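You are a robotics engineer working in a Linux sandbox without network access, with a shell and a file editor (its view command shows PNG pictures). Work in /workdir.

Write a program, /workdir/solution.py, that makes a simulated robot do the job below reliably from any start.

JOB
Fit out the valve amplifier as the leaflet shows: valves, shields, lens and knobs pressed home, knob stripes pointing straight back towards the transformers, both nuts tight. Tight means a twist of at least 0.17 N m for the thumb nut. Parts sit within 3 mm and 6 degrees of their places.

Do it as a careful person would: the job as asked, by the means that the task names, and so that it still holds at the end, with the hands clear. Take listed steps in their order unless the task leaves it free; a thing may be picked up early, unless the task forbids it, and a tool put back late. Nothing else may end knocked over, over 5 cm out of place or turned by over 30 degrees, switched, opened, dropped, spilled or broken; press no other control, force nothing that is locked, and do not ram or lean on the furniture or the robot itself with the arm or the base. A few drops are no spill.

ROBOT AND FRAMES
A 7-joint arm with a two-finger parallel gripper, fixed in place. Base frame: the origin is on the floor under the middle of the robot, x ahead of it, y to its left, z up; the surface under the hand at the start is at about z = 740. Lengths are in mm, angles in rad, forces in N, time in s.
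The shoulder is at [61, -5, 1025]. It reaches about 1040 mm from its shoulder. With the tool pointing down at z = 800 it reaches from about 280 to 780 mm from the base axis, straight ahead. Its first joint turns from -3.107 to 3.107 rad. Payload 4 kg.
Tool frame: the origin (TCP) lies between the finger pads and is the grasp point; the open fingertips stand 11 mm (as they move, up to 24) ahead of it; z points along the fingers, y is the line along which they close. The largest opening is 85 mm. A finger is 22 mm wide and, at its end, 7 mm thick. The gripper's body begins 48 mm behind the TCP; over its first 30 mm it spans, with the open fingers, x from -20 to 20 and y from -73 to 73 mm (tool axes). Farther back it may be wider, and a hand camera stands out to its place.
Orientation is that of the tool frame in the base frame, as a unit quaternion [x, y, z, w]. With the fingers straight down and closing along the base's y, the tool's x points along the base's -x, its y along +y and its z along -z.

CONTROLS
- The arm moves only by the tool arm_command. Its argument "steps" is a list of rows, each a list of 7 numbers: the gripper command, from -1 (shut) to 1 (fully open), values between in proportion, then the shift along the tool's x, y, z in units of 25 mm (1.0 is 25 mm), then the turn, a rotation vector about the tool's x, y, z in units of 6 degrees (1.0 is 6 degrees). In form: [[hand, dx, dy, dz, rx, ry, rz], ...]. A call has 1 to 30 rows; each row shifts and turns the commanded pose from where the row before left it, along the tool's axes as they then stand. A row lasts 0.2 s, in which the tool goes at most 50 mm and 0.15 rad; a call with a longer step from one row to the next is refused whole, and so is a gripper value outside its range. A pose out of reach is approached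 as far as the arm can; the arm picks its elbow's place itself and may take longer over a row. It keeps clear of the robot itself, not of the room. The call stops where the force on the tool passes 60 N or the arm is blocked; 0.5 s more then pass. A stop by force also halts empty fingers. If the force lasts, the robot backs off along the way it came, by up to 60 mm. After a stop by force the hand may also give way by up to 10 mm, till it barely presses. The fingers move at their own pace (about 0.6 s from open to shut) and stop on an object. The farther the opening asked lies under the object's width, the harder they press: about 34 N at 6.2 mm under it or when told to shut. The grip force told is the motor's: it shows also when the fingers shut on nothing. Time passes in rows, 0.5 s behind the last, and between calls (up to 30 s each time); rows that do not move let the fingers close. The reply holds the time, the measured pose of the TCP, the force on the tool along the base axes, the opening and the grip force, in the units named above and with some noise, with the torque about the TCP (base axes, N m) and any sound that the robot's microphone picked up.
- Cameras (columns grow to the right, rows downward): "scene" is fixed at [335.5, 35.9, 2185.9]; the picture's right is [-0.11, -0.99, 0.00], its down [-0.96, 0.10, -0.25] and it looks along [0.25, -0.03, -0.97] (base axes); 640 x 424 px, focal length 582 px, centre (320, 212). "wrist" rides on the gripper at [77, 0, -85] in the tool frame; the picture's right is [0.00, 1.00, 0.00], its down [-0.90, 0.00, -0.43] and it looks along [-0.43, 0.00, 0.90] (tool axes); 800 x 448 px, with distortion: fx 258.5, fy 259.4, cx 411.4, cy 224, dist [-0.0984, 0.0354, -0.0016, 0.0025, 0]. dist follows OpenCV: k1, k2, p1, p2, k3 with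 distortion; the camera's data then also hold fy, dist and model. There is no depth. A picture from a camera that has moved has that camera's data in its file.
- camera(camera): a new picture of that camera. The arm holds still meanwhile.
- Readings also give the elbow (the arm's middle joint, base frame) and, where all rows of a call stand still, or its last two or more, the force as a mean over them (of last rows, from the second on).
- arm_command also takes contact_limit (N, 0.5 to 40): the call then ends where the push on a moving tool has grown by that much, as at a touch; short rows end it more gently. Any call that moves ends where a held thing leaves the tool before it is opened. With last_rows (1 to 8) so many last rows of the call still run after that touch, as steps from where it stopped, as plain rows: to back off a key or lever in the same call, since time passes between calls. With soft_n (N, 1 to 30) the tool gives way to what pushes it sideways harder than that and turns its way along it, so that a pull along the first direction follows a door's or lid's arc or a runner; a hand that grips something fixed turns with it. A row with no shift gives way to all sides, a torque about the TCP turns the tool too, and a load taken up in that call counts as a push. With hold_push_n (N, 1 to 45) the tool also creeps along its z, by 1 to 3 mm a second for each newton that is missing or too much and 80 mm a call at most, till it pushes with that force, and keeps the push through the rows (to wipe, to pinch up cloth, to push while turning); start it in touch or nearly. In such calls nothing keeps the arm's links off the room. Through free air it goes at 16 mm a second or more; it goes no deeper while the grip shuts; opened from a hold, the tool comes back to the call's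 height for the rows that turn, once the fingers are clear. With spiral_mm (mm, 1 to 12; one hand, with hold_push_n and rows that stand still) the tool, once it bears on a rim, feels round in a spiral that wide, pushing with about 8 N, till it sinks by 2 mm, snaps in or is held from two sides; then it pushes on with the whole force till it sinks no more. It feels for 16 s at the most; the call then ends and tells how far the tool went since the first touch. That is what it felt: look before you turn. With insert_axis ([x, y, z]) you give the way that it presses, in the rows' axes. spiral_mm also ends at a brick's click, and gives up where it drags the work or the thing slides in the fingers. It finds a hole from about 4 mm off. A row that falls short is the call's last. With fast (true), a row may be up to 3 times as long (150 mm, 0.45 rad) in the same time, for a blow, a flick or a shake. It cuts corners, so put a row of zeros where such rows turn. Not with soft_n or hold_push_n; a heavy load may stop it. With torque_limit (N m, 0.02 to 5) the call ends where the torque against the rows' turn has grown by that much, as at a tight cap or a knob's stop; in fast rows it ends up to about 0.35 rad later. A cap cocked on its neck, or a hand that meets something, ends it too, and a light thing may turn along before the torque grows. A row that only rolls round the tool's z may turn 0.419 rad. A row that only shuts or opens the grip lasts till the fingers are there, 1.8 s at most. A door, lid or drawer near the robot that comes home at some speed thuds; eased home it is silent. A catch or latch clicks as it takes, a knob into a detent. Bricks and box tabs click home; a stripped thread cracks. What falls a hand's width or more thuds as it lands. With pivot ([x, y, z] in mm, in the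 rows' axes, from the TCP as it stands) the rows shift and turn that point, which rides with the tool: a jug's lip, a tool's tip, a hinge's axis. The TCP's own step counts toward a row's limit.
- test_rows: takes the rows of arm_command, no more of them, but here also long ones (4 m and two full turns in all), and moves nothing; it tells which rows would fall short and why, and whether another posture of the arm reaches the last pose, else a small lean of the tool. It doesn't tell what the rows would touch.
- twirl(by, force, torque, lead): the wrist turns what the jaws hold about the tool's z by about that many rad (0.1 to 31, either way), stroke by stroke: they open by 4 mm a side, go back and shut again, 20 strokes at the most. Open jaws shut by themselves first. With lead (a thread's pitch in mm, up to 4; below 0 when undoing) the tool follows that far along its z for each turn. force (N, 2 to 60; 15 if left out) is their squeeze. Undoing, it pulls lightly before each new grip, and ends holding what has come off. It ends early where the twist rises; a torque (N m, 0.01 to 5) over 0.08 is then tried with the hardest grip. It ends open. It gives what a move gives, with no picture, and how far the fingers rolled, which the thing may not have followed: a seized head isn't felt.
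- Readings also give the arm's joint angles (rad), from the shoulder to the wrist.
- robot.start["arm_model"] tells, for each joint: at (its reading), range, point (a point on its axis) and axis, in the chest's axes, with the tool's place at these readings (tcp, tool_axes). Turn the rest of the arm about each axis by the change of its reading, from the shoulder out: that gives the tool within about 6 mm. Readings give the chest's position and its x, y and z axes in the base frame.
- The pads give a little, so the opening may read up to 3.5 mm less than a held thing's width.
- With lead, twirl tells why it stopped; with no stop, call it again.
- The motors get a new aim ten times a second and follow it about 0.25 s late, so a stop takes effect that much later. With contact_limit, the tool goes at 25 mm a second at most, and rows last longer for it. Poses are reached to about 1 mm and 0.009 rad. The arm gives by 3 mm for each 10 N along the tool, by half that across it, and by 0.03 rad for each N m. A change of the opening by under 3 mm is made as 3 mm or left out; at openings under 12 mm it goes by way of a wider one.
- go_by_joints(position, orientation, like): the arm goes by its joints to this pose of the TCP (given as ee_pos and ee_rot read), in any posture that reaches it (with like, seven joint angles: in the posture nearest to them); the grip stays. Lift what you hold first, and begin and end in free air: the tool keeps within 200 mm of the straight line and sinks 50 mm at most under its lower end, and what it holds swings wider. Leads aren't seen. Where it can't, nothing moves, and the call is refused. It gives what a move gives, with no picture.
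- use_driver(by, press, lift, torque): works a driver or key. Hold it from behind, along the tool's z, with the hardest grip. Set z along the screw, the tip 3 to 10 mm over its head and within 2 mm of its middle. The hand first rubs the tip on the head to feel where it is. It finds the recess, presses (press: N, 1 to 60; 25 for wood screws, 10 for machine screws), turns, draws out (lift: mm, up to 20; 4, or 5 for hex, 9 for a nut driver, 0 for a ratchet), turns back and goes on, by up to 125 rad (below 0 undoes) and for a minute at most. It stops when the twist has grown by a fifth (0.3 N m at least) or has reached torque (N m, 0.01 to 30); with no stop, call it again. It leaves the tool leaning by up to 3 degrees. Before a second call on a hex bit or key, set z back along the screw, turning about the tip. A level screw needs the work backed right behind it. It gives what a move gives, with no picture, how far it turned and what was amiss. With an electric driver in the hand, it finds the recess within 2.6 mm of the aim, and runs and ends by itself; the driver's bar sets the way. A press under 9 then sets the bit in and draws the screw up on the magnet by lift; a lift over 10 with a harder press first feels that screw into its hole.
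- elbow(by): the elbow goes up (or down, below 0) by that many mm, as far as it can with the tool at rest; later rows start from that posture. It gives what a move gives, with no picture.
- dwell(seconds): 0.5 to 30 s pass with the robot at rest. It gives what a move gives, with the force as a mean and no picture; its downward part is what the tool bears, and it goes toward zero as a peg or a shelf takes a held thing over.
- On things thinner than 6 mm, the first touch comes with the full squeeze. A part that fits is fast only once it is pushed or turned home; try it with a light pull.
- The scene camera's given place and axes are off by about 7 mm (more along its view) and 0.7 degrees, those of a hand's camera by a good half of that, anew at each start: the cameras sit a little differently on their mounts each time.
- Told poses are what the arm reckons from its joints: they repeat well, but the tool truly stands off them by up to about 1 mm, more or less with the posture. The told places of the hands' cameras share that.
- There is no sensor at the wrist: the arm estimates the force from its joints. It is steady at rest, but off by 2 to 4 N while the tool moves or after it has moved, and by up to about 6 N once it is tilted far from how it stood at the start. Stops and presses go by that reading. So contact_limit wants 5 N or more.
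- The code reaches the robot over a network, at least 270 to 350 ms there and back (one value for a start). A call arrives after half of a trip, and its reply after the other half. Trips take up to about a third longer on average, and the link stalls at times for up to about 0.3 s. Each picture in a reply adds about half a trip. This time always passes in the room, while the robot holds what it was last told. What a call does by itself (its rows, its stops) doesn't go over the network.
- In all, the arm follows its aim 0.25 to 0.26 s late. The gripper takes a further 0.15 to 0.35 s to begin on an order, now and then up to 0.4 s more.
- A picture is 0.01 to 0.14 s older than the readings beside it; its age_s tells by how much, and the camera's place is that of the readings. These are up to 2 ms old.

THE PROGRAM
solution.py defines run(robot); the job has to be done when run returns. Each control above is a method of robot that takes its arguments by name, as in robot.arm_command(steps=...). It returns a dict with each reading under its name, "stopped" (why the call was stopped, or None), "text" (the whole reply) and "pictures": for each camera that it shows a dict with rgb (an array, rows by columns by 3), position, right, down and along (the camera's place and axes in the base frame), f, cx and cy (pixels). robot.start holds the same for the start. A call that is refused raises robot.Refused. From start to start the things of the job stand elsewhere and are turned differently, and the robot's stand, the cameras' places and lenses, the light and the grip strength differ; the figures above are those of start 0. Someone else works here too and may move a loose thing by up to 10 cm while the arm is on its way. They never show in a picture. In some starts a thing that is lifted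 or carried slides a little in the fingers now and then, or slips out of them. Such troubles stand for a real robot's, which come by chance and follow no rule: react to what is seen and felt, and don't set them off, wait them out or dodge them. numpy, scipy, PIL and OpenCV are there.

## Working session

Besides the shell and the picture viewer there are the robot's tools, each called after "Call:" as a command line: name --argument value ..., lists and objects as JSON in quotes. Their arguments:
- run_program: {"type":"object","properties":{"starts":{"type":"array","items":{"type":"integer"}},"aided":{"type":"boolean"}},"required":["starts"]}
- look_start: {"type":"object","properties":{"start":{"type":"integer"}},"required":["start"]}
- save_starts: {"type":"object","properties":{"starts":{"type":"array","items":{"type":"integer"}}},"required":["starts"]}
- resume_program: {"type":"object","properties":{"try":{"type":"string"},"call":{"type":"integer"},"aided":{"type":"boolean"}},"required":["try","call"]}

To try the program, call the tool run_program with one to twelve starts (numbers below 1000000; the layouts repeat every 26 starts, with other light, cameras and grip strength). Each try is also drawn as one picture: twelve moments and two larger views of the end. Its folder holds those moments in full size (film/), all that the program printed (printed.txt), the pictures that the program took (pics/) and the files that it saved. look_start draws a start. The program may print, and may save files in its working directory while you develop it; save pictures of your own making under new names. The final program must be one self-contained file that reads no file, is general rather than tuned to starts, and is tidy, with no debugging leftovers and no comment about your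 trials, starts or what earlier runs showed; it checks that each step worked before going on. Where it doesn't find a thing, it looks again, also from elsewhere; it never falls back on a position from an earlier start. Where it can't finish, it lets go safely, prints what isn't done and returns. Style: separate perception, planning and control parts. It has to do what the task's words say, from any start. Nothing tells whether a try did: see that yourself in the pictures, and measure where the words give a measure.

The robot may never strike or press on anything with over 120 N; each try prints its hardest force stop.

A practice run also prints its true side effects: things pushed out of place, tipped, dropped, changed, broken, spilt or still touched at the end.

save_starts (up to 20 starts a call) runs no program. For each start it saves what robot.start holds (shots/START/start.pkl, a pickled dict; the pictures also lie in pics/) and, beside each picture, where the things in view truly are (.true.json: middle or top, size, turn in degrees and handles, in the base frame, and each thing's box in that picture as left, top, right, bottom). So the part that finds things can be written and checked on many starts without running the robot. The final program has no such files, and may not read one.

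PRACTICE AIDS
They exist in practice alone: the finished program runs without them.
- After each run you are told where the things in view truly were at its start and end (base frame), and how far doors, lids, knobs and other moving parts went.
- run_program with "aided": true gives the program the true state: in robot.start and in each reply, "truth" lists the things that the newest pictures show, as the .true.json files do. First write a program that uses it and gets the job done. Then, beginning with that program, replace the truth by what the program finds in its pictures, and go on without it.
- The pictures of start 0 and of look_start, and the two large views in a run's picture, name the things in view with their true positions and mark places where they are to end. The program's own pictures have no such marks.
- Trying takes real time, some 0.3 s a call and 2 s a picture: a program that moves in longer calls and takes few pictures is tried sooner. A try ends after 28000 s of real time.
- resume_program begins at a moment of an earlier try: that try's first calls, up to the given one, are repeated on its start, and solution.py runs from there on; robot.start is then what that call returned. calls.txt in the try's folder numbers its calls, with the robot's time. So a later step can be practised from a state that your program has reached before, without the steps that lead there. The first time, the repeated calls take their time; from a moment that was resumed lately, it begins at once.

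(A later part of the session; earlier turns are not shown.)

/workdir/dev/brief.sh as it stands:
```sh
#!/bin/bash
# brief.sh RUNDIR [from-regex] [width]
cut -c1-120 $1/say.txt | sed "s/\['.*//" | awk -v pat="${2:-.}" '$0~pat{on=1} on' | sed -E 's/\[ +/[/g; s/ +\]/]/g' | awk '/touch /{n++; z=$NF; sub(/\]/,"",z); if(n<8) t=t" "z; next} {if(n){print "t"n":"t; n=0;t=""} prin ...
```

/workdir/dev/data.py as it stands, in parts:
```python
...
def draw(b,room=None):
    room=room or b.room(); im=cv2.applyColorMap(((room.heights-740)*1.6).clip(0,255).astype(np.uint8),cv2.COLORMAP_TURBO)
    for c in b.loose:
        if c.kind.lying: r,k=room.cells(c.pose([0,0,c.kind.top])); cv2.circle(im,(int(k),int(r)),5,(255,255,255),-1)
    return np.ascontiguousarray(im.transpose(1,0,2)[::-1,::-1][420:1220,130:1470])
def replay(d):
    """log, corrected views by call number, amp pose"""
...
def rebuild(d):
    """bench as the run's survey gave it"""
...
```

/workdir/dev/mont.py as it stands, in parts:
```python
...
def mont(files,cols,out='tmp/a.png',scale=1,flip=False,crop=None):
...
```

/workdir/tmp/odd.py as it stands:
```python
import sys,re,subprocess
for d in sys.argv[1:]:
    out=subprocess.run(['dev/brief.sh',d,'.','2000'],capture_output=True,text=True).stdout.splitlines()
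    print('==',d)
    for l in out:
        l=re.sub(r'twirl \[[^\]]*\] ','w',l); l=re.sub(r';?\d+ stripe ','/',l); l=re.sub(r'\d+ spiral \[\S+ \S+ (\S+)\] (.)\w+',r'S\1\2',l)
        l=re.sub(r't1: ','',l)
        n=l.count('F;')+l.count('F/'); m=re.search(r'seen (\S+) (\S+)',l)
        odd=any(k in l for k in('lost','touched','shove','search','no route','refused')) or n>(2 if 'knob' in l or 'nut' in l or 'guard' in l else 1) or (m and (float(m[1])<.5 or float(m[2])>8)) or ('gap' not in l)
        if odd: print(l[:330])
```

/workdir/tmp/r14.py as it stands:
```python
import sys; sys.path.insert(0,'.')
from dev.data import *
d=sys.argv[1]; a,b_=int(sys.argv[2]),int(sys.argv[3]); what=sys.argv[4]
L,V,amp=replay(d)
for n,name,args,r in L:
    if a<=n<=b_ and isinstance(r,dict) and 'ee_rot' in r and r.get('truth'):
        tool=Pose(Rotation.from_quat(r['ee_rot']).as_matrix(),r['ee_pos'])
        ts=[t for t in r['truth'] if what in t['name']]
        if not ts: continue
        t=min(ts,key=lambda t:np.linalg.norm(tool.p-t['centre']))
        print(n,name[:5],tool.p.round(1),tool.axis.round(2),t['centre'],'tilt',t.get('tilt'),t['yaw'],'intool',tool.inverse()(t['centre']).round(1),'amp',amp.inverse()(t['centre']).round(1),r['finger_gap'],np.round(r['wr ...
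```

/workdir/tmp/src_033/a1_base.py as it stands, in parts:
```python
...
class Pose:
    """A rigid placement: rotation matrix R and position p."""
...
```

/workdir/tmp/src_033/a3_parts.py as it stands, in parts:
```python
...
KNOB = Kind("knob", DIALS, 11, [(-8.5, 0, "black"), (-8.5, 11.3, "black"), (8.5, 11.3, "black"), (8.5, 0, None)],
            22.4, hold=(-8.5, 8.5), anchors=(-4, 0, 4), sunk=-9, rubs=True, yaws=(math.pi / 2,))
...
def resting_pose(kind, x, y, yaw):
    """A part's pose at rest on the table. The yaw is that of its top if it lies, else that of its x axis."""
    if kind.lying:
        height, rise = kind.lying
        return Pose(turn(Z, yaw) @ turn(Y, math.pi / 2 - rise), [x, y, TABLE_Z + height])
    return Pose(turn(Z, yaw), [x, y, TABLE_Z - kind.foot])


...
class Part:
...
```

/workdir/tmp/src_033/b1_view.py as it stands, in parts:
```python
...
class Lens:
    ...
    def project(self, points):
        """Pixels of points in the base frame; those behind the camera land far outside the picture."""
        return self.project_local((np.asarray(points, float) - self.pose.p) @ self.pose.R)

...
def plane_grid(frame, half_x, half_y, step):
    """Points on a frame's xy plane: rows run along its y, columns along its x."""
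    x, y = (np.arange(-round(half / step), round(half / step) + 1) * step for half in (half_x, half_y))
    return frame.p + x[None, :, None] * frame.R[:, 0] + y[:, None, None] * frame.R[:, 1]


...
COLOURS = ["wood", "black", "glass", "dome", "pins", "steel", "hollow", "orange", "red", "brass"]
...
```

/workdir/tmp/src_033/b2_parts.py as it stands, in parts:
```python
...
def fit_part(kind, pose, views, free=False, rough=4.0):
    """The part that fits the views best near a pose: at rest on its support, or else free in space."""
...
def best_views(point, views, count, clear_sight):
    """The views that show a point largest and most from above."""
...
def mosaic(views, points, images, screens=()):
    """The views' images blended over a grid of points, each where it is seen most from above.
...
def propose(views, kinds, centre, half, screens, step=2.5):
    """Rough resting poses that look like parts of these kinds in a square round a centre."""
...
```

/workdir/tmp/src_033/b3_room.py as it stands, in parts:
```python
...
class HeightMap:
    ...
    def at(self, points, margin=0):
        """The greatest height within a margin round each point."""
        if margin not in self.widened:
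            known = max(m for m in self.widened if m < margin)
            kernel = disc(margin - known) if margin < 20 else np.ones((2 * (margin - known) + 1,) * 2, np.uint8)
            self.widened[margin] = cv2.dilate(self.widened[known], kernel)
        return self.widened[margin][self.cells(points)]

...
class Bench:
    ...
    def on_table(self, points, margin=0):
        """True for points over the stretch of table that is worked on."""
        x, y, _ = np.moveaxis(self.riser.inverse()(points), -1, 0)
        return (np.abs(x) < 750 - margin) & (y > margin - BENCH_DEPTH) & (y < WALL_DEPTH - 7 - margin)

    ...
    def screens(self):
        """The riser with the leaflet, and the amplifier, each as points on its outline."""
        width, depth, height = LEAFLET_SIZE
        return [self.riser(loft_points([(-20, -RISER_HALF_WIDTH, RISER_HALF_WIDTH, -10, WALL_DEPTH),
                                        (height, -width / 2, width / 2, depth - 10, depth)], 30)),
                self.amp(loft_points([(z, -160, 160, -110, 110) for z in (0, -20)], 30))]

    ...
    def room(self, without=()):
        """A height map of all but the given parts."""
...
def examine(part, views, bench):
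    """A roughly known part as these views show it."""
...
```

Call:
run_program --starts '[14,15,16,17,18,19,21,3]' --aided true

```text
start 14: the program ran to its end; ended at 1620 s after 617 calls; force stops 0; side effects: none; picture: runs/033_start14/film.png
truly, at the start (base frame, mm): valve amplifier middle [675.0, -10.0, 821.0], turned -90.0 degrees; valve guard middle [736.0, -338.0, 757.0], turned -107.0 degrees; small valve middle [593.0, 443.0, 750.0], turned -28.0 degrees; small valve middle [527.0, 348.0, 750.0], turned -165.0 degrees; small valve middle [824.0, 280.0, 750.0], turned -77.0 degrees; output valve middle [782.0, 210.0, 755.0], turned 116.0 degrees; output valve middle [479.0, 45.0, 755.0], turned -129.0 degrees; rectifier valve middle [419.0, 227.0, 758.0], turned 117.0 degrees; valve shield middle [777.0, 331.0, 754.0], turned 178.0 degrees; valve shield middle [713.0, 309.0, 754.0], turned 139.0 degrees; valve shield middle [484.0, 330.0, 754.0], turned 148.0 degrees; amplifier knob middle [521.0, -230.0, 748.0], turned 74.0 degrees; amplifier knob middle [626.0, -310.0, 748.0], turned 136.0 degrees; amplifier knob middle [559.0, -276.0, 748.0], turned -96.0 degrees; amplifier knob middle [645.0, -471.0, 748.0], turned 39.0 degrees; lamp lens middle [465.0, -396.0, 748.0], turned 0.0 degrees
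truly, at the end (base frame, mm): valve amplifier middle [675.0, -10.0, 821.0], turned -90.0 degrees; valve guard middle [688.0, -10.0, 889.0], turned -90.0 degrees; small valve middle [634.0, -54.0, 813.0], turned 124.0 degrees; small valve middle [633.0, 5.0, 813.0], turned 70.0 degrees; output valve middle [687.0, -10.0, 829.0], turned 108.0 degrees; output valve middle [687.0, 52.0, 829.0], turned 123.0 degrees; rectifier valve middle [687.0, -72.0, 831.0], turned 88.0 degrees; valve shield middle [633.0, 5.0, 819.0], turned 175.0 degrees; valve shield middle [633.0, -55.0, 819.0], turned -135.0 degrees; valve shield middle [633.0, 65.0, 819.0], turned 116.0 degrees; amplifier knob middle [590.0, 98.0, 803.0], turned -90.0 degrees; amplifier knob middle [590.0, 36.0, 803.0], turned -88.0 degrees; amplifier knob middle [590.0, -88.0, 803.0], turned -90.0 degrees; amplifier knob middle [590.0, -26.0, 803.0], turned -89.0 degrees; lamp lens middle [590.0, -134.0, 802.0], turned 29.0 degrees; thumb nut middle [687.0, -122.0, 899.0], turned 43.0 degrees
All parts are fitted and both nuts are tight.

start 15: the program ran to its end; ended at 1805 s after 703 calls; force stops 0; side effects: none; picture: runs/033_start15/film.png
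truly, at the start (base frame, mm): valve amplifier middle [675.0, -160.0, 821.0], turned -90.0 degrees; valve guard middle [711.0, -492.0, 757.0], turned -94.0 degrees; small valve middle [482.0, -204.0, 750.0], turned -84.0 degrees; small valve middle [695.0, 269.0, 750.0], turned 149.0 degrees; small valve middle [624.0, 265.0, 750.0], turned -61.0 degrees; output valve middle [461.0, 88.0, 755.0], turned 86.0 degrees; output valve middle [461.0, -142.0, 755.0], turned 25.0 degrees; rectifier valve middle [789.0, 84.0, 758.0], turned 5.0 degrees; valve shield middle [510.0, 181.0, 754.0], turned 121.0 degrees; valve shield middle [723.0, 124.0, 754.0], turned -23.0 degrees; valve shield middle [857.0, 179.0, 754.0], turned -47.0 degrees; amplifier knob middle [512.0, -388.0, 748.0], turned -59.0 degrees; amplifier knob middle [528.0, -339.0, 748.0], turned -138.0 degrees; amplifier knob middle [590.0, -448.0, 748.0], turned -42.0 degrees; amplifier knob middle [620.0, -543.0, 748.0], turned -119.0 degrees; lamp lens middle [795.0, -575.0, 748.0], turned 130.0 degrees
truly, at the end (base frame, mm): valve amplifier middle [675.0, -160.0, 821.0], turned -90.0 degrees; valve guard middle [687.0, -160.0, 889.0], turned -90.0 degrees; small valve middle [634.0, -205.0, 813.0], turned 127.0 degrees; small valve middle [634.0, -84.0, 813.0], turned 80.0 degrees; small valve middle [633.0, -145.0, 813.0], turned 111.0 degrees; output valve middle [687.0, -160.0, 829.0], turned 93.0 degrees; output valve middle [689.0, -98.0, 830.0], turned 78.0 degrees; rectifier valve middle [687.0, -222.0, 831.0], turned 105.0 degrees; valve shield middle [633.0, -205.0, 819.0], turned -137.0 degrees; valve shield middle [633.0, -145.0, 819.0], turned 135.0 degrees; valve shield middle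 [633.0, -85.0, 819.0], turned 52.0 degrees; amplifier knob middle [590.0, -176.0, 803.0], turned -90.0 degrees; amplifier knob middle [590.0, -238.0, 803.0], turned -91.0 degrees; amplifier knob middle [590.0, -114.0, 803.0], turned -89.0 degrees; amplifier knob middle [590.0, -52.0, 803.0], turned -89.0 degrees; lamp lens middle [590.0, -284.0, 802.0], turned -125.0 degrees
All parts are fitted and both nuts are tight.

start 16: the program ran to its end; ended at 1753 s after 750 calls; force stops 0; side effects: none; picture: runs/033_start16/film.png
truly, at the start (base frame, mm): valve amplifier middle [625.0, -360.0, 821.0], turned -90.0 degrees; valve guard middle [695.0, -689.0, 757.0], turned -116.0 degrees; small valve middle [674.0, -118.0, 750.0], turned -67.0 degrees; small valve middle [763.0, -110.0, 750.0], turned 127.0 degrees; small valve middle [638.0, 123.0, 750.0], turned 166.0 degrees; output valve middle [581.0, 96.0, 755.0], turned -106.0 degrees; output valve middle [440.0, -389.0, 755.0], turned 76.0 degrees; rectifier valve middle [716.0, 103.0, 758.0], turned -84.0 degrees; valve shield middle [738.0, 26.0, 754.0], turned 76.0 degrees; valve shield middle [400.0, -15.0, 754.0], turned 32.0 degrees; valve shield middle [459.0, -226.0, 754.0], turned -74.0 degrees; amplifier knob middle [561.0, -569.0, 748.0], turned 134.0 degrees; amplifier knob middle [485.0, -560.0, 748.0], turned -129.0 degrees; amplifier knob middle [469.0, -668.0, 748.0], turned -109.0 degrees; amplifier knob middle [404.0, -758.0, 748.0], turned 93.0 degrees; lamp lens middle [565.0, -700.0, 748.0], turned -137.0 degrees
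truly, at the end (base frame, mm): valve amplifier middle [625.0, -360.0, 821.0], turned -90.0 degrees; valve guard middle [730.0, -757.0, 743.0], turned -115.0 degrees; output valve middle [638.0, -360.0, 829.0], turned 108.0 degrees; output valve middle [638.0, -298.0, 829.0], turned 91.0 degrees; rectifier valve middle [637.0, -422.0, 831.0], turned 91.0 degrees; valve shield middle [583.0, -285.0, 819.0], turned 128.0 degrees; valve shield middle [583.0, -405.0, 819.0], turned -139.0 degrees; valve shield middle [583.0, -345.0, 819.0], turned 164.0 degrees; amplifier knob middle [561.0, -569.0, 748.0], turned 134.0 degrees; amplifier knob middle [469.0, -668.0, 748.0], turned -109.0 degrees; lamp lens middle [565.0, -700.0, 748.0], turned -137.0 degrees; tallest diffuser block middle [715.0, 245.0, 800.0], turned -94.0 degrees; tall diffuser block middle [635.0, 200.0, 788.0], turned 2.0 degrees; medium diffuser block middle [630.0, 295.0, 775.0], turned -178.0 degrees; short diffuser block middle [540.0, 205.0, 763.0], turned -93.0 degrees; medium diffuser block middle [535.0, 300.0, 775.0], turned 93.0 degrees
Stopped: a valve guard could not be found or fitted
Not fitted: valve guard, thumb nut, thumb nut, knob, knob, knob, knob, lamp lens

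start 17: the program ran to its end; ended at 1842 s after 721 calls; force stops 0; side effects: none; picture: runs/033_start17/film.png
truly, at the start (base frame, mm): valve amplifier middle [675.0, -110.0, 821.0], turned -90.0 degrees; valve guard middle [718.0, -422.0, 757.0], turned -86.0 degrees; small valve middle [504.0, -46.0, 750.0], turned 45.0 degrees; small valve middle [712.0, 127.0, 750.0], turned 139.0 degrees; small valve middle [519.0, 309.0, 750.0], turned 149.0 degrees; output valve middle [781.0, 124.0, 755.0], turned 67.0 degrees; output valve middle [521.0, 36.0, 755.0], turned 134.0 degrees; rectifier valve middle [514.0, 206.0, 761.0], turned -95.0 degrees; valve shield middle [796.0, 250.0, 754.0], turned -54.0 degrees; valve shield middle [765.0, 179.0, 754.0], turned 113.0 degrees; valve shield middle [874.0, 215.0, 754.0], turned 177.0 degrees; amplifier knob middle [579.0, -319.0, 748.0], turned -70.0 degrees; amplifier knob middle [568.0, -379.0, 748.0], turned 50.0 degrees; amplifier knob middle [644.0, -429.0, 748.0], turned -82.0 degrees; amplifier knob middle [564.0, -503.0, 748.0], turned -8.0 degrees; lamp lens middle [592.0, -448.0, 748.0], turned -135.0 degrees
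truly, at the end (base frame, mm): valve amplifier middle [675.0, -110.0, 821.0], turned -90.0 degrees; valve guard middle [688.0, -109.0, 889.0], turned -90.0 degrees; output valve middle [687.0, -48.0, 829.0], turned 166.0 degrees; output valve middle [687.0, -110.0, 829.0], turned 108.0 degrees; rectifier valve middle [687.0, -172.0, 831.0], turned 89.0 degrees; valve shield middle [633.0, -95.0, 819.0], turned 89.0 degrees; valve shield middle [633.0, -155.0, 819.0], turned -107.0 degrees; valve shield middle [633.0, -35.0, 819.0], turned 126.0 degrees; amplifier knob middle [590.0, -188.0, 803.0], turned -90.0 degrees; amplifier knob middle [590.0, -126.0, 803.0], turned -88.0 degrees; amplifier knob middle [590.0, -2.0, 803.0], turned -91.0 degrees; amplifier knob middle [590.0, -64.0, 803.0], turned -90.0 degrees; lamp lens middle [590.0, -234.0, 802.0], turned -119.0 degrees; thumb nut middle [687.0, 2.0, 899.0], turned 140.0 degrees; thumb nut middle [687.0, -222.0, 899.0], turned 169.0 degrees; guard rest middle [718.0, -422.0, 747.0], turned -86.0 degrees
All parts are fitted and both nuts are tight.

start 18: the program ran to its end; ended at 2903 s after 1246 calls; force stops 0; side effects: none; picture: runs/033_start18/film.png
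truly, at the start (base frame, mm): valve amplifier middle [625.0, -160.0, 821.0], turned -90.0 degrees; valve guard middle [682.0, -478.0, 757.0], turned -85.0 degrees; small valve middle [460.0, 112.0, 750.0], turned -77.0 degrees; small valve middle [479.0, -171.0, 750.0], turned -25.0 degrees; small valve middle [521.0, 276.0, 750.0], turned 17.0 degrees; output valve middle [418.0, -63.0, 755.0], turned 167.0 degrees; output valve middle [686.0, 323.0, 755.0], turned -97.0 degrees; rectifier valve middle [670.0, 187.0, 758.0], turned 60.0 degrees; valve shield middle [715.0, 245.0, 754.0], turned -14.0 degrees; valve shield middle [855.0, 120.0, 754.0], turned -166.0 degrees; valve shield middle [774.0, 88.0, 754.0], turned -27.0 degrees; amplifier knob middle [532.0, -364.0, 748.0], turned -31.0 degrees; amplifier knob middle [405.0, -338.0, 748.0], turned -154.0 degrees; amplifier knob middle [485.0, -531.0, 748.0], turned -103.0 degrees; amplifier knob middle [568.0, -515.0, 748.0], turned 155.0 degrees; lamp lens middle [551.0, -596.0, 748.0], turned 148.0 degrees
truly, at the end (base frame, mm): valve amplifier middle [625.0, -160.0, 821.0], turned -90.0 degrees; valve guard middle [637.0, -161.0, 889.0], turned -90.0 degrees; output valve middle [637.0, -160.0, 829.0], turned 107.0 degrees; output valve middle [637.0, -98.0, 829.0], turned -178.0 degrees; rectifier valve middle [637.0, -222.0, 831.0], turned -33.0 degrees; valve shield middle [583.0, -205.0, 819.0], turned -124.0 degrees; valve shield middle [583.0, -85.0, 819.0], turned 123.0 degrees; valve shield middle [583.0, -145.0, 819.0], turned 119.0 degrees; amplifier knob middle [532.0, -364.0, 748.0], turned -31.0 degrees; amplifier knob middle [540.0, -238.0, 803.0], turned -90.0 degrees; amplifier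 knob middle [540.0, -176.0, 803.0], turned -89.0 degrees; amplifier knob middle [540.0, -114.0, 803.0], turned -88.0 degrees; lamp lens middle [551.0, -596.0, 748.0], turned 148.0 degrees; thumb nut middle [637.0, -272.0, 899.0], turned -112.0 degrees; thumb nut middle [637.0, -48.0, 899.0], turned 93.0 degrees; tall diffuser block middle [636.0, 406.0, 788.0], turned 3.0 degrees
Stopped: a knob could not be found or fitted
Not fitted: knob, lamp lens

start 19: the program ran to its end; ended at 1687 s after 669 calls; force stops 0; side effects: none; picture: runs/033_start19/film.png
truly, at the start (base frame, mm): valve amplifier middle [725.0, 40.0, 821.0], turned -90.0 degrees; valve guard middle [774.0, -288.0, 757.0], turned -87.0 degrees; small valve middle [523.0, 301.0, 750.0], turned 98.0 degrees; small valve middle [806.0, 321.0, 750.0], turned 34.0 degrees; small valve middle [811.0, 260.0, 750.0], turned 52.0 degrees; output valve middle [582.0, 500.0, 755.0], turned -43.0 degrees; output valve middle [737.0, 474.0, 755.0], turned 161.0 degrees; rectifier valve middle [930.0, 359.0, 758.0], turned 90.0 degrees; valve shield middle [802.0, 376.0, 754.0], turned -172.0 degrees; valve shield middle [501.0, 132.0, 754.0], turned 46.0 degrees; valve shield middle [474.0, 296.0, 754.0], turned -122.0 degrees; amplifier knob middle [671.0, -158.0, 748.0], turned -37.0 degrees; amplifier knob middle [666.0, -234.0, 748.0], turned -66.0 degrees; amplifier knob middle [496.0, -325.0, 748.0], turned -47.0 degrees; amplifier knob middle [678.0, -340.0, 748.0], turned -47.0 degrees; lamp lens middle [570.0, -299.0, 748.0], turned -2.0 degrees
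truly, at the end (base frame, mm): valve amplifier middle [725.0, 40.0, 821.0], turned -90.0 degrees; valve guard middle [737.0, 41.0, 889.0], turned -90.0 degrees; small valve middle [683.0, 115.0, 813.0], turned 10.0 degrees; small valve middle [683.0, -5.0, 813.0], turned 153.0 degrees; small valve middle [683.0, 55.0, 813.0], turned 136.0 degrees; output valve middle [737.0, 102.0, 829.0], turned 123.0 degrees; output valve middle [738.0, 41.0, 829.0], turned 107.0 degrees; rectifier valve middle [737.0, -22.0, 831.0], turned 106.0 degrees; valve shield middle [683.0, -5.0, 819.0], turned -133.0 degrees; valve shield middle [683.0, 115.0, 819.0], turned 118.0 degrees; valve shield middle [683.0, 55.0, 819.0], turned -149.0 degrees; amplifier knob middle [640.0, 86.0, 803.0], turned -90.0 degrees; amplifier knob middle [640.0, -38.0, 803.0], turned -90.0 degrees; amplifier knob middle [640.0, 148.0, 803.0], turned -89.0 degrees; amplifier knob middle [640.0, 24.0, 803.0], turned -89.0 degrees; lamp lens middle [640.0, -84.0, 802.0], turned 14.0 degrees
All parts are fitted and both nuts are tight.

start 21: the program ran to its end; ended at 1708 s after 764 calls; force stops 0; side effects: none; picture: runs/033_start21/film.png
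truly, at the start (base frame, mm): valve amplifier middle [725.0, -10.0, 821.0], turned -90.0 degrees; valve guard middle [783.0, -322.0, 757.0], turned -88.0 degrees; small valve middle [568.0, 276.0, 750.0], turned 116.0 degrees; small valve middle [663.0, 440.0, 750.0], turned -9.0 degrees; small valve middle [562.0, 107.0, 750.0], turned 43.0 degrees; output valve middle [574.0, 408.0, 755.0], turned 109.0 degrees; output valve middle [490.0, -16.0, 755.0], turned -89.0 degrees; rectifier valve middle [762.0, 333.0, 758.0], turned 137.0 degrees; valve shield middle [534.0, 189.0, 754.0], turned -153.0 degrees; valve shield middle [974.0, 239.0, 754.0], turned -26.0 degrees; valve shield middle [910.0, 344.0, 754.0], turned -147.0 degrees; amplifier knob middle [531.0, -159.0, 748.0], turned 97.0 degrees; amplifier knob middle [520.0, -221.0, 748.0], turned -104.0 degrees; amplifier knob middle [690.0, -203.0, 748.0], turned -69.0 degrees; amplifier knob middle [557.0, -271.0, 748.0], turned -25.0 degrees; lamp lens middle [561.0, -367.0, 748.0], turned 173.0 degrees
truly, at the end (base frame, mm): valve amplifier middle [725.0, -10.0, 821.0], turned -90.0 degrees; valve guard middle [783.0, -322.0, 757.0], turned -88.0 degrees; small valve middle [684.0, 6.0, 813.0], turned 112.0 degrees; output valve middle [737.0, -9.0, 829.0], turned 107.0 degrees; output valve middle [738.0, 52.0, 829.0], turned 137.0 degrees; rectifier valve middle [737.0, -71.0, 831.0], turned 79.0 degrees; valve shield middle [683.0, 65.0, 819.0], turned 128.0 degrees; valve shield middle [1034.0, 414.0, 754.0], turned 66.0 degrees; valve shield middle [683.0, -55.0, 819.0], turned -132.0 degrees; amplifier knob middle [531.0, -159.0, 748.0], turned 97.0 degrees; amplifier knob middle [520.0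, -221.0, 748.0], turned -104.0 degrees; amplifier knob middle [690.0, -203.0, 748.0], turned -69.0 degrees; amplifier knob middle [557.0, -271.0, 748.0], turned -25.0 degrees; lamp lens middle [561.0, -367.0, 748.0], turned 173.0 degrees; thumb nut middle [578.0, -84.0, 747.0], turned 115.0 degrees; thumb nut middle [696.0, -325.0, 747.0], turned -173.0 degrees
Stopped: a valve shield could not be found or fitted
Not fitted: valve shield, valve guard, thumb nut, thumb nut, knob, knob, knob, knob, lamp lens

start 3: the program ran to its end; ended at 2008 s after 799 calls; force stops 0; side effects: none; picture: runs/033_start3/film.png
truly, at the start (base frame, mm): valve amplifier middle [675.0, -60.0, 821.0], turned -90.0 degrees; valve guard middle [778.0, -416.0, 757.0], turned -92.0 degrees; small valve middle [533.0, 168.0, 750.0], turned 11.0 degrees; small valve middle [618.0, 392.0, 750.0], turned -129.0 degrees; small valve middle [742.0, 312.0, 750.0], turned 143.0 degrees; output valve middle [834.0, 396.0, 755.0], turned 115.0 degrees; output valve middle [776.0, 181.0, 755.0], turned -96.0 degrees; rectifier valve middle [451.0, 279.0, 758.0], turned 25.0 degrees; valve shield middle [786.0, 274.0, 754.0], turned -40.0 degrees; valve shield middle [448.0, 92.0, 754.0], turned -114.0 degrees; valve shield middle [463.0, 24.0, 754.0], turned 16.0 degrees; amplifier knob middle [493.0, -151.0, 748.0], turned -172.0 degrees; amplifier knob middle [606.0, -313.0, 748.0], turned -117.0 degrees; amplifier knob middle [666.0, -374.0, 748.0], turned -171.0 degrees; amplifier knob middle [686.0, -443.0, 748.0], turned -86.0 degrees; lamp lens middle [609.0, -497.0, 748.0], turned 84.0 degrees
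truly, at the end (base frame, mm): valve amplifier middle [675.0, -60.0, 821.0], turned -90.0 degrees; valve guard middle [687.0, -61.0, 889.0], turned -90.0 degrees; small valve middle [633.0, -105.0, 813.0], turned -3.0 degrees; small valve middle [633.0, -45.0, 813.0], turned 63.0 degrees; small valve middle [633.0, 15.0, 813.0], turned 29.0 degrees; output valve middle [687.0, 2.0, 829.0], turned -178.0 degrees; output valve middle [688.0, -60.0, 829.0], turned 47.0 degrees; rectifier valve middle [687.0, -122.0, 831.0], turned 27.0 degrees; valve shield middle [633.0, 15.0, 819.0], turned 119.0 degrees; valve shield middle [633.0, -105.0, 819.0], turned -144.0 degrees; valve shield middle [633.0, -45.0, 819.0], turned 118.0 degrees; amplifier knob middle [590.0, -138.0, 803.0], turned -90.0 degrees; amplifier knob middle [590.0, -76.0, 803.0], turned -90.0 degrees; amplifier knob middle [590.0, 48.0, 803.0], turned -91.0 degrees; amplifier knob middle [590.0, -14.0, 803.0], turned -90.0 degrees; lamp lens middle [590.0, -184.0, 802.0], turned 98.0 degrees
All parts are fitted and both nuts are tight.
```

```bash
cd /workdir; dev/brief.sh runs/033_start16 guard 200 | head -24; echo; dev/brief.sh runs/033_start18 knob 200 | head -24; echo; dev/brief.sh runs/033_start21 shield 200 | head -24
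```

```text
386 valve guard (0, 12) fetch [695. -687.] 8.0;seen 0.88 1.5 0;gap -30.0
409 valve guard (0, 12) fetch [685. -698.] 7.8;seen 0.88 0.9 0;gap -30.0
431 valve guard (0, 12) fetch [685. -698.] 8.1;seen 0.81 0.7 0;gap -30.0
452 valve guard (0, 12) fetch [701. -705.] 7.1;seen 0.82 0.8 0;gap -30.0
474 valve guard search
503 valve guard (0, 12) fetch [701. -704.] 8.3;seen 0.81 1.0 0;gap -30.0
524 valve guard (0, 12) fetch [689. -721.] 8.3;seen 0.83 0.5 0;gap -30.0
546 valve guard (0, 12) fetch [689. -721.] 8.8;seen 0.82 0.5 0;gap -30.0
567 valve guard (0, 12) fetch [707. -730.] 8.4;seen 0.81 5.3 4;gap -30.0
588 valve guard (0, 12) fetch [707. -730.] 9.8;seen 0.74 0.5 0;gap -30.0
609 valve guard (0, 12) shove [722. -749.] 0;seen 0.92 0.5 0;618 shoved [-1.1 -0.6 -0.2]
633 valve guard search
662 valve guard search
691 valve guard search
720 valve guard search;peak MB 413;


736 knob (78, -85) fit [405. -338.] 2.6;seen 0.69 0.9 0;gap 0.4;751 stripe -0.5;t1: 9.3;p3.7F;758 stripe -0.5;p-0.8T
767 knob (16, -85) fit [484. -531.] 2.8;seen 0.73 0.8 0;gap 0.4;782 stripe 0.0;t1: 0.1;786 stripe 0.0;p-1.2T
794 knob (-46, -85) fit [568. -515.] 3.3;seen 0.82 1.1 0;gap 0.4;809 stripe None;laid [0.1 -0.4 -0.4]
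825 knob (-46, -85) fit [344. -450.] 3.4;seen 0.88 0.2 0;gap 0.4;839 stripe -0.5;t1: -0.1;843 stripe -2.5;845 stripe 0.5;p-1.3T
853 knob (-108, -85) fetch [682. 612.] 6.0;seen 0.50 6.0 0;863 touched [0.4 0.6 23.3]
877 knob (-108, -85) fetch [557. 600.] 4.7;seen 0.51 9.7 0;gap -10.4
897 knob search
926 knob search
955 knob search
984 knob search
1013 knob search
1042 knob search
1071 knob search
1100 knob search
1129 knob search
1158 knob search
1187 knob search
1216 knob search;peak MB 413;


287 valve shield (-75, -42) fit [536. 190.] 5.5;seen 0.63 2.1 1;gap -1.0;t1: 12.9;p12.5F;t1: 12.9;p12.5F;t1: 2.;p0.6T
330 valve shield (45, -42) fit [911. 347.] 3.8;seen 0.74 3.5 2;gap -0.1;344 refused [0.3 1.1 -0. 0.5 -0.3 0.8 0.4] [-0.4 0.6 0. 1.5 -0.9 1. -1.4];t1: 0.2;p-0.9T
360 valve shield (-15, -42) shove [973. 240.] 0;seen 0.67 0.9 1;373 shoved [3.4 -0.7 -24.4]
386 valve shield search
415 valve shield search
444 valve shield search
473 valve shield search
502 valve shield search
531 valve shield search
560 valve shield search
589 valve shield search
618 valve shield search
647 valve shield search
676 valve shield search
705 valve shield search
734 valve shield search;peak MB 412;
```

```bash
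cd /workdir && python tmp/r14.py runs/033_start16 388 403 guard; python tmp/r14.py runs/033_start21 362 376 shield; cat > tmp/r15.py <<'E'
import sys; sys.path.insert(0,'.')
from dev.data import *
ims=[]
b,VS,st=rebuild('runs/033_start18'); print([(p.kind.name,p.pose.p.round(),round(p.score,2)) for p in b.loose if p.kind is KNOB])
pt=np.array([532,-364,748.]); 
for v in best_views(pt,VS,4,b.room().clear_sight):
    px=v.lens.project(pt).astype(int); part=fit_part(KNOB,resting_pose(KNOB,532,-364,0),[v]); print(part.score,v.lens.pose.p)
    cr=lambda a:cv2.resize(a[max(px[1]-40,0):px[1]+40,max(px[0]-40,0):px[0]+40],(300,300))
    lay=np.split(v.colours,len(COLOURS)); ims.append(np.hstack([cr(v.rgb[...,::-1]),cr(cv2.merge([lay[5],lay[0],lay[1]]))]))
print(b.strangers.at(pt), b.room().at(pt))
ims.append(cv2.resize(draw(b),(600,300)))
mont(ims,2)
E
python tmp/r15.py
```

```text
388 go_by [ 617.7 -440.9  968.3] [ 0.03 -0.76 -0.64] [695.0, -689.0, 757.0] tilt 0 -116.0 intool [ 68.2   2.9 327.9] amp [329.7  68.  -34.9] 85.2 [ 2. -1. -0.]
389 go_by [ 659.3 -626.7 1000.1] [ 0.3  -0.57 -0.77] [695.0, -689.0, 757.0] tilt 0 -116.0 intool [-94.2  35.5 232.6] amp [329.7  68.  -34.9] 85.2 [ 3.  0. -2.]
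391 arm_c [ 673.9 -638.1  840.3] [ 0.3  -0.56 -0.77] [695.0, -689.0, 757.0] tilt 0 -116.0 intool [-7.8  9.1 99.1] amp [329.7  68.  -34.9] 85.2 [ 3.  2. -0.]
393 arm_c [ 673.8 -638.1  840.3] [ 0.3  -0.56 -0.77] [695.0, -689.0, 757.0] tilt 0 -116.0 intool [-7.8  9.  99.2] amp [329.7  68.  -34.9] 63.9 [4. 2. 0.]
394 arm_c [ 675.4 -641.   805.5] [ 0.3  -0.57 -0.77] [695.0, -689.0, 757.0] tilt 0 -116.0 intool [ 9.8  1.3 70.3] amp [329.7  68.  -34.9] 63.9 [ 4.  0. -1.]
395 arm_c [ 675.3 -640.6  805. ] [ 0.3  -0.57 -0.77] [695.0, -689.0, 757.0] tilt 0 -116.0 intool [10.5  1.2 70.2] amp [329.7  68.  -34.9] 63.9 [ 4. -0. -1.]
396 arm_c [ 681.  -638.4  774.3] [ 0.3  -0.56 -0.77] [695.0, -689.0, 757.0] tilt 0 -116.0 intool [30.9 -0.2 45.9] amp [329.7  68.  -34.9] 63.9 [ 3. -1.  1.]
397 arm_c [ 682.7 -640.4  783.7] [ 0.3  -0.57 -0.77] [683.0, -698.0, 757.0] tilt 0 -113.0 intool [30.5 16.5 53.2] amp [338.7  56.  -34.9] 0.0 [3. 0. 5.]
398 arm_c [ 682.7 -640.9  783.2] [ 0.3  -0.57 -0.77] [684.0, -698.0, 757.0] tilt 0 -113.0 intool [30.4 15.4 52.8] amp [338.7  57.  -34.9] 64.4 [ 2.  2. -0.]
399 arm_c [ 676.5 -640.3  795.8] [ 0.3  -0.56 -0.77] [684.0, -698.0, 757.0] tilt 0 -113.0 intool [24.  12.6 64.5] amp [338.7  57.  -34.9] 64.4 [ 3. -0. -2.]
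400 arm_c [ 659.5 -626.2  999.9] [ 0.3  -0.57 -0.77] [684.0, -698.0, 757.0] tilt 0 -113.0 intool [-85.7  47.1 234.9] amp [338.7  57.  -34.9] 64.4 [ 3.  0. -2.]
401 arm_c [ 659.5 -626.1 1000.3] [ 0.29 -0.56 -0.77] [684.0, -698.0, 757.0] tilt 0 -113.0 intool [-85.5  46.9 235.5] amp [338.7  57.  -34.9] 85.2 [ 3.  1. -1.]
402 go_by [ 726.9 -469.1  953.4] [ 0.7  -0.15 -0.7 ] [684.0, -698.0, 757.0] tilt 0 -113.0 intool [  2.2 270.4 140.3] amp [338.7  57.  -34.9] 85.2 [ 5.  4. -2.]
403 go_by [ 565.1 -558.9  970.7] [ 0.61 -0.6  -0.51] [684.0, -698.0, 757.0] tilt 0 -113.0 intool [-91.6  16.2 265.5] amp [338.7  57.  -34.9] 85.2 [ 7.  1. -0.]
362 go_by [ 688.1  -35.7 1036.5] [ 0.45  0.35 -0.82] [683.0, -55.0, 819.0] tilt 0 -132.0 intool [105.6  87.  170.3] amp [ 45.9 -42.2  27.1] 85.3 [1. 1. 0.]
363 go_by [ 770.8    6.7 1003.1] [ 0.44 -0.05 -0.9 ] [683.0, 65.0, 819.0] tilt 0 128.0 intool [-170.    24.9  124.4] amp [-74.1 -42.2  27.1] 85.3 [1. 0. 1.]
364 go_by [ 880.2  141.8 1070.7] [ 0.74 -0.25 -0.63] [683.0, 65.0, 819.0] tilt 0 128.0 intool [-283.1 -164.4   31.1] amp [-74.1 -42.2  27.1] 85.3 [1. 0. 1.]
365 go_by [ 912.7  259.5 1001.6] [ 0.84 -0.23 -0.5 ] [974.0, 239.0, 754.0] tilt 90 -26.0 intool [  -4.4 -182.5  179.4] amp [-248.   248.9  -37.9] 85.3 [ 0. -0.  0.]
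367 arm_c [912.8 260.2 851. ] [ 0.84 -0.22 -0.5 ] [974.0, 239.0, 754.0] tilt 90 -26.0 intool [ -4.5 -51.4 104.6] amp [-248.   248.9  -37.9] 85.3 [2. 1. 1.]
369 arm_c [912.6 260.1 849.5] [ 0.83 -0.22 -0.5 ] [974.0, 239.0, 754.0] tilt 90 -26.0 intool [ -4.2 -49.8 104.1] amp [-248.   248.9  -37.9] 0.0 [1. 1. 1.]
370 arm_c [913.9 260.  801.4] [ 0.84 -0.22 -0.5 ] [974.0, 239.0, 754.0] tilt 90 -26.0 intool [-5.1 -9.5 78.6] amp [-248.   248.9  -37.9] 0.0 [-1.  1.  1.]
371 arm_c [912.6 259.1 801.6] [ 0.84 -0.23 -0.5 ] [974.0, 239.0, 754.0] tilt 90 -26.0 intool [-3.4 -9.  79.7] amp [-248.   248.9  -37.9] 0.0 [-0.  2.  0.]
372 arm_c [938.7 256.7 784.3] [ 0.84 -0.22 -0.5 ] [976.0, 240.0, 754.0] tilt 90 64.0 intool [-6.8 -6.2 50. ] amp [-249.   250.9  -37.9] 0.0 [-2.  2.  4.]
373 arm_c [873.1 284.7 761.9] [ 0.83 -0.22 -0.5 ] [1034.0, 413.0, 754.0] tilt 90 66.0 intool [165.4  55.2 109.6] amp [-422.   308.9  -37.9] 0.0 [ 3. -0.  6.]
374 arm_c [837.6 294.5 776.7] [ 0.84 -0.23 -0.5 ] [1034.0, 414.0, 754.0] tilt 90 66.0 intool [166.1  60.6 148.7] amp [-423.   308.9  -37.9] 0.0 [1. 0. 2.]
375 arm_c [ 847.7  291.1 1000.6] [ 0.84 -0.22 -0.5 ] [1034.0, 414.0, 754.0] tilt 90 66.0 intool [ 166.1 -139.4  252.2] amp [-423.   308.9  -37.9] 0.0 [0. 0. 1.]
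376 arm_c [847.9 291.3 999.9] [ 0.84 -0.22 -0.5 ] [1034.0, 414.0, 754.0] tilt 90 66.0 intool [ 165.8 -138.5  252. ] amp [-423.   308.9  -37.9] 85.3 [0. 0. 1.]
[('knob', array([ 485., -531.,  748.]), np.float64(0.84)), ('knob', array([ 405., -338.,  748.]), np.float64(0.84)), ('knob', array([ 568., -515.,  748.]), np.float64(0.83)), ('knob', array([ 531., -363.,  748.]), np.float64(0.75))]
0.5116767497812431 [ 588.79 -417.29 1081.54]
0.8595747466142706 [ 498.3  -280.19 1081.63]
0.7950064521471016 [ 504.32 -132.15 1202.03]
0.8451902639321067 [ 276.38 -331.47 1081.25]
740.0 757.0
```

View /workdir/tmp/a.png

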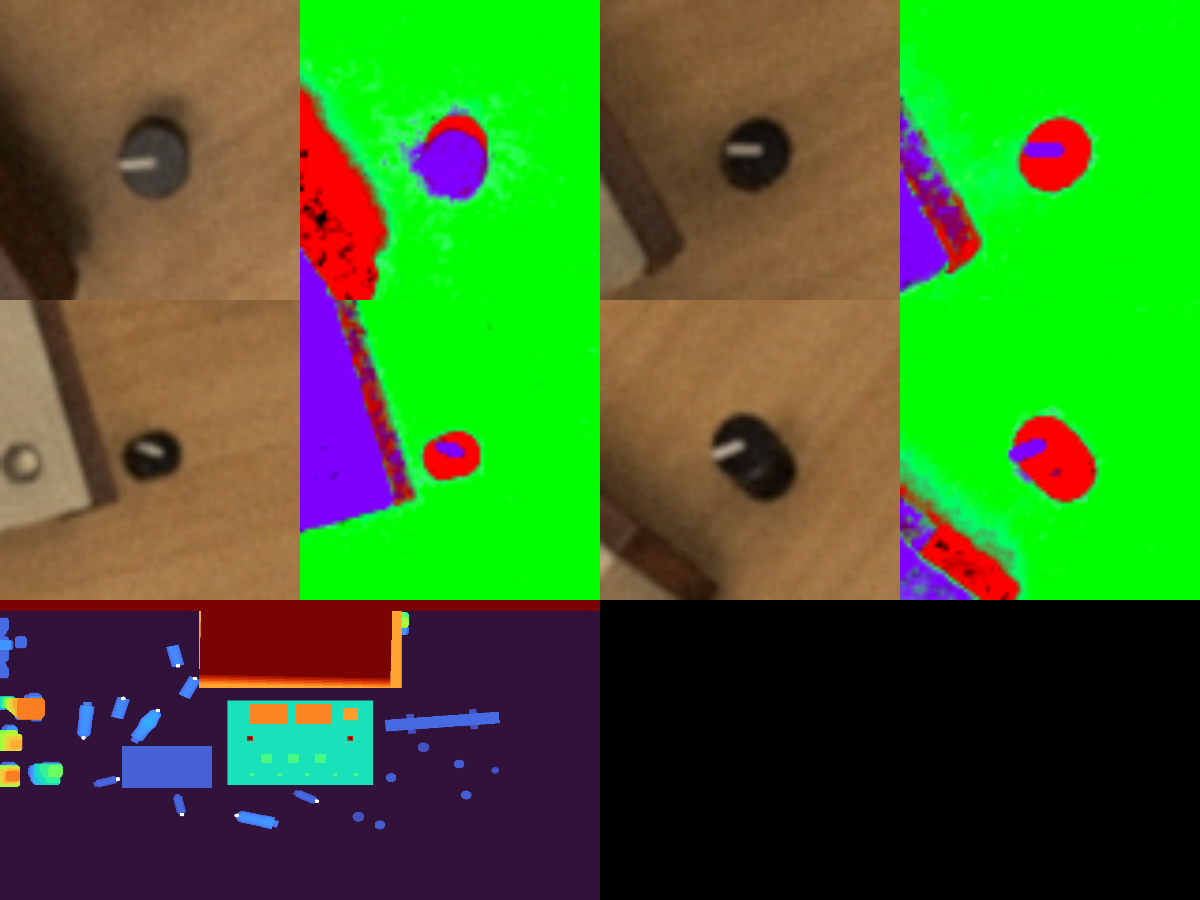

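```bash
cd /workdir && python tmp/odd.py runs/033_start{18,14,15,17,19,3} | cut -c1-230; cat > tmp/r16.py <<'E'
import sys; sys.path.insert(0,'.')
from dev.data import *
d='runs/033_start18'; b,VS,st=rebuild(d); L,V,amp=replay(d)
views=[V[c] for c in V.calls if 897<c<=926]; print(len(views))
b.loose=[]; room=b.room()
for kind,pose in propose(views,[KNOB],b.amp.p,760,b.screens()):
    p=examine(Part(kind,pose),best_views(pose.p,views,4,room.clear_sight),b); print(pose.p.round(),round(p.score,2),b.on_table(pose.p,-25),b.strangers.at(pose.p))
g=plane_grid(Pose(np.eye(3),[*b.amp.p[:2],754]),760,760,2.5)
lay=mosaic(views,g.astype(np.float32),lambda v:np.split(v.colours,len(COLOURS))[:2]+list(v.rgb.transpose(2,0,1)),b.screens())
f=lambda a:np.ascontiguousarray(a.transpose(2,1,0)[::-1,::-1].astype(np.uint8))
mont([f(lay[[4,3,2]]),f(lay[[0,0,1]])],2)
E
python tmp/r16.py
```

```text
== runs/033_start18
68 output valve (-62, 12) fit [685. 320.] 6.5;seen 0.81 2.3 1;78 touched [5.2 0.6 37.]
88 output valve search
117 output valve (-62, 12) fit [685. 319.] 7.2;seen 0.85 2.6 2;125 touched [1.8 1.7 34.4]
135 output valve search
164 output valve (-62, 12) shove [685. 320.] 0;seen 0.77 3.9 1;173 shoved [-0.3 0.9 0.5]
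183 output valve (-62, 12) fit [648. 314.] 6.6;seen 0.85 0.6 0;191 touched [-0. 0.2 29.]
248 rectifier valve (62, 12) fit [692. 173.] 6.1;seen 0.47 0.9 5;gap -0.1;-8.1;p-15.3F;laid [0.1 -0.8 -1.5]
287 rectifier valve (62, 12) fit [367. -436.] 6.2;seen 0.80 1.0 2;gap 0.3;11.;p10.9F;11.;p11.F;10.9;p10.9F;11.1;p11.1F;10.9;p10.9F;10.3;p-1.1T
370 small valve (45, -42) fit [394. 340.] 5.2;seen 0.79 1.6 179;376 plan lost
405 small valve (-15, -42) fit [479. -171.] 7.2;seen 0.78 2.0 1;gap -0.5;418 refused [-1.1 0.6 -0.2 1.6 -0.7 1.4 2.4] [-0.6 0.3 0. 1.8 -0.8 0.8 -1.6];7.6;p0.6T
462 valve shield (45, -42) fit [714. 243.] 4.2;seen 0.75 1.9 179;467 plan lost
486 valve shield (45, -42) fit [404. 330.] 4.4;seen 0.81 3.0 1;gap -0.9;499 refused [0.3 0.6 -0.1 1.4 -0.5 1.4 2.1] [-0.9 0.6 -0. 1.5 -1. 1.3 -1.1];0.8;p-0.8T
563 valve shield (-75, -42) fetch [856. 119.] 5.9;seen 0.78 0.7 6;gap -1.3;576 no route [0.4 0.9 0.2 0.8 0.4 1. -0.9] [-0.6 0.7 0.1 1.2 0.5 1.5 -2.];576 no route [0.4 0.9 0.2 0.8 0.4 1. -0.9] [-0.6 0.7 0.1 1.2 0.5 1.5 -2.];laid [0
590 valve shield (-75, -42) fit [363. 440.] 4.0;seen 0.74 1.3 1;gap -0.1;602 refused [1.4 0.6 0.1 1.3 0.4 1.3 -1.8] [0.4 0.5 -0. 1.9 1.3 1.1 0.8];11.2;p11.8F;11.5;p11.5F;1.1;p-0.8T
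853 knob (-108, -85) fetch [682. 612.] 6.0;seen 0.50 6.0 0;863 touched [0.4 0.6 23.3]
877 knob (-108, -85) fetch [557. 600.] 4.7;seen 0.51 9.7 0;gap -10.4
897 knob search
926 knob search
955 knob search
984 knob search
1013 knob search
1042 knob search
1071 knob search
1100 knob search
1129 knob search
1158 knob search
1187 knob search
1216 knob search;peak MB 413;

== runs/033_start14
145 small valve (-75, -42) fit [527. 347.] 6.7;seen 0.81 1.0 0;gap -0.1;160 refused [1. 1. 0.4 0.5 0.2 1.9 -2.] [0.6 0.7 -0. 1.4 1. 1.3 1.1];7.6;p0.1T
203 small valve (-15, -42) fit [823. 279.] 7.4;seen 0.80 2.3 179;212 plan lost
231 small valve (-15, -42) fit [445. 201.] 6.2;seen 0.81 1.2 179;237 plan lost
266 valve shield (-75, -42) fit [484. 329.] 4.5;seen 0.73 2.5 3;gap -0.1;279 refused [1.1 0.5 0.2 1.4 0.5 1.2 -1.7] [0.6 0.7 -0. 1.5 1.1 1.3 1.];1.1;p-0.3T

== runs/033_start15
77 output valve (-62, 12) fit [462. -142.] 5.9;seen 0.84 1.3 1;gap 0.2;91 refused [-0.4 0.6 0. 1.6 -1.1 1.1 0.7] [0. 0.4 0.4 2. -2. 0.4 -1.];9.4;p-1.1T
382 valve shield (-75, -42) fit [435. 301.] 4.8;seen 0.73 15.9 5

== runs/033_start17
178 small valve (45, -42) fit [445. -160.] 5.4;seen 0.81 5.8 1;gap -0.1;191 refused [-0.7 0.4 -0. 1.6 -0.4 1.3 -1.1] [-0.8 0.9 -0.1 1.2 -1. 1.5 2.2];13.4;p13.2F;S6.4F;12.7;p12.5F;S-1.T
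309 valve shield (45, -42) fit [766. 180.] 4.6;seen 0.73 2.4 6;gap -0.9;10.6;p10.7F;10.8;p10.6F;10.2;p10.1F;10.7;p10.9F;10.5;p10.9F;10.8;p10.6F;-0.1;p-1.8T
394 valve shield (-15, -42) fit [435. 300.] 5.4;seen 0.80 12.1 0

== runs/033_start19
39 output valve (-62, 12) fit [583. 499.] 4.8;seen 0.84 1.4 0;gap 0.4;51 refused [1. 0.6 0.5 1.4 -0.7 0.6 0.6] [-0.2 0.6 0. 1.6 -1.3 0.8 -1.3];7.4;p-1.3T
286 small valve (45, -42) fit [444. 441.] 5.3;seen 0.82 0.8 1;gap 0.0;299 refused [0.4 0.8 -0.1 1. -0.6 1.6 2.] [-0.4 0.7 0. 1.3 -0.9 1.2 -1.3];7.;p-1.5T
315 valve shield (-75, -42) fit [501. 131.] 4.2;seen 0.83 0.8 2;gap -0.1;328 refused [0.5 0.8 0.3 0.9 0. 1.9 -2.6] [0.6 0.9 0. 1.2 1.1 1.4 1.1];11.1;p11.F;11.5;p11.6F;0.8;p-0.6T
358 valve shield (-15, -42) fit [475. 297.] 6.6;seen 0.80 2.0 4;gap -0.8;372 refused [0.6 0.2 0.2 1.9 -0.6 0.7 1.1] [0.1 0.4 0.2 2.1 -2.4 0.5 -0.5];1.4;p-0.4T

== runs/033_start3
39 output valve (0, 12) fit [774. 178.] 4.5;seen 0.82 2.9 3;gap 0.2;51 refused [0.3 0.7 -0.2 1.3 0.7 0.7 -0.9] [0.2 0.4 -0. 1.9 1.6 0.5 1.1];7.3;p-1.T
118 rectifier valve (62, 12) fit [450. 278.] 6.5;seen 0.80 0.7 0;gap 0.2;10.6;p10.9F;10.3;p10.5F;10.2;p10.1F;10.4;p10.5F;10.5;p10.8F;10.2;p10.F;10.3;p10.3F;10.4;p10.7F;10.2;p9.5F;9.5;p8.8F;8.1;p-26.F;laid [0.3 0.2 18.7]
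325 small valve (-15, -42) fit [617. 390.] 6.8;seen 0.82 1.9 2;gap -0.4;338 refused [0.9 0.8 0.1 0.9 0.3 1.3 -1.5] [0.5 0.5 0.2 2.1 1.8 0.9 0.5];6.8;p-0.2T
370 small valve (-75, -42) fit [444. 290.] 5.3;seen 0.86 4.8 0;gap -0.4;384 refused [1.3 0.8 0.1 1.4 0.8 1.6 -2.3] [0.3 0.5 0. 1.5 0.6 0.9 1.8];7.9;p-0.4T
438 valve shield (-15, -42) fit [461. 23.] 6.7;seen 0.79 1.1 0;gap 0.0;452 refused [0.4 0.8 0.5 1.1 -0.2 1.9 -2.7] [0.4 0.6 0. 1.7 1.2 1.2 0.9];-0.;p-1.8T

14
[682. 595. 748.] 0.39 True 740.0
[632. 600. 748.] 0.33 True 740.0
[659. 598. 748.] 0.36 True 740.0
[582. 600. 748.] 0.36 True 740.0
[557. 600. 748.] 0.4 True 740.0
[609. 600. 748.] 0.43 True 740.0
[522.  -2. 748.] 0.4 True 740.0
[ 532. -362.  748.] 0.78 True 740.0
```

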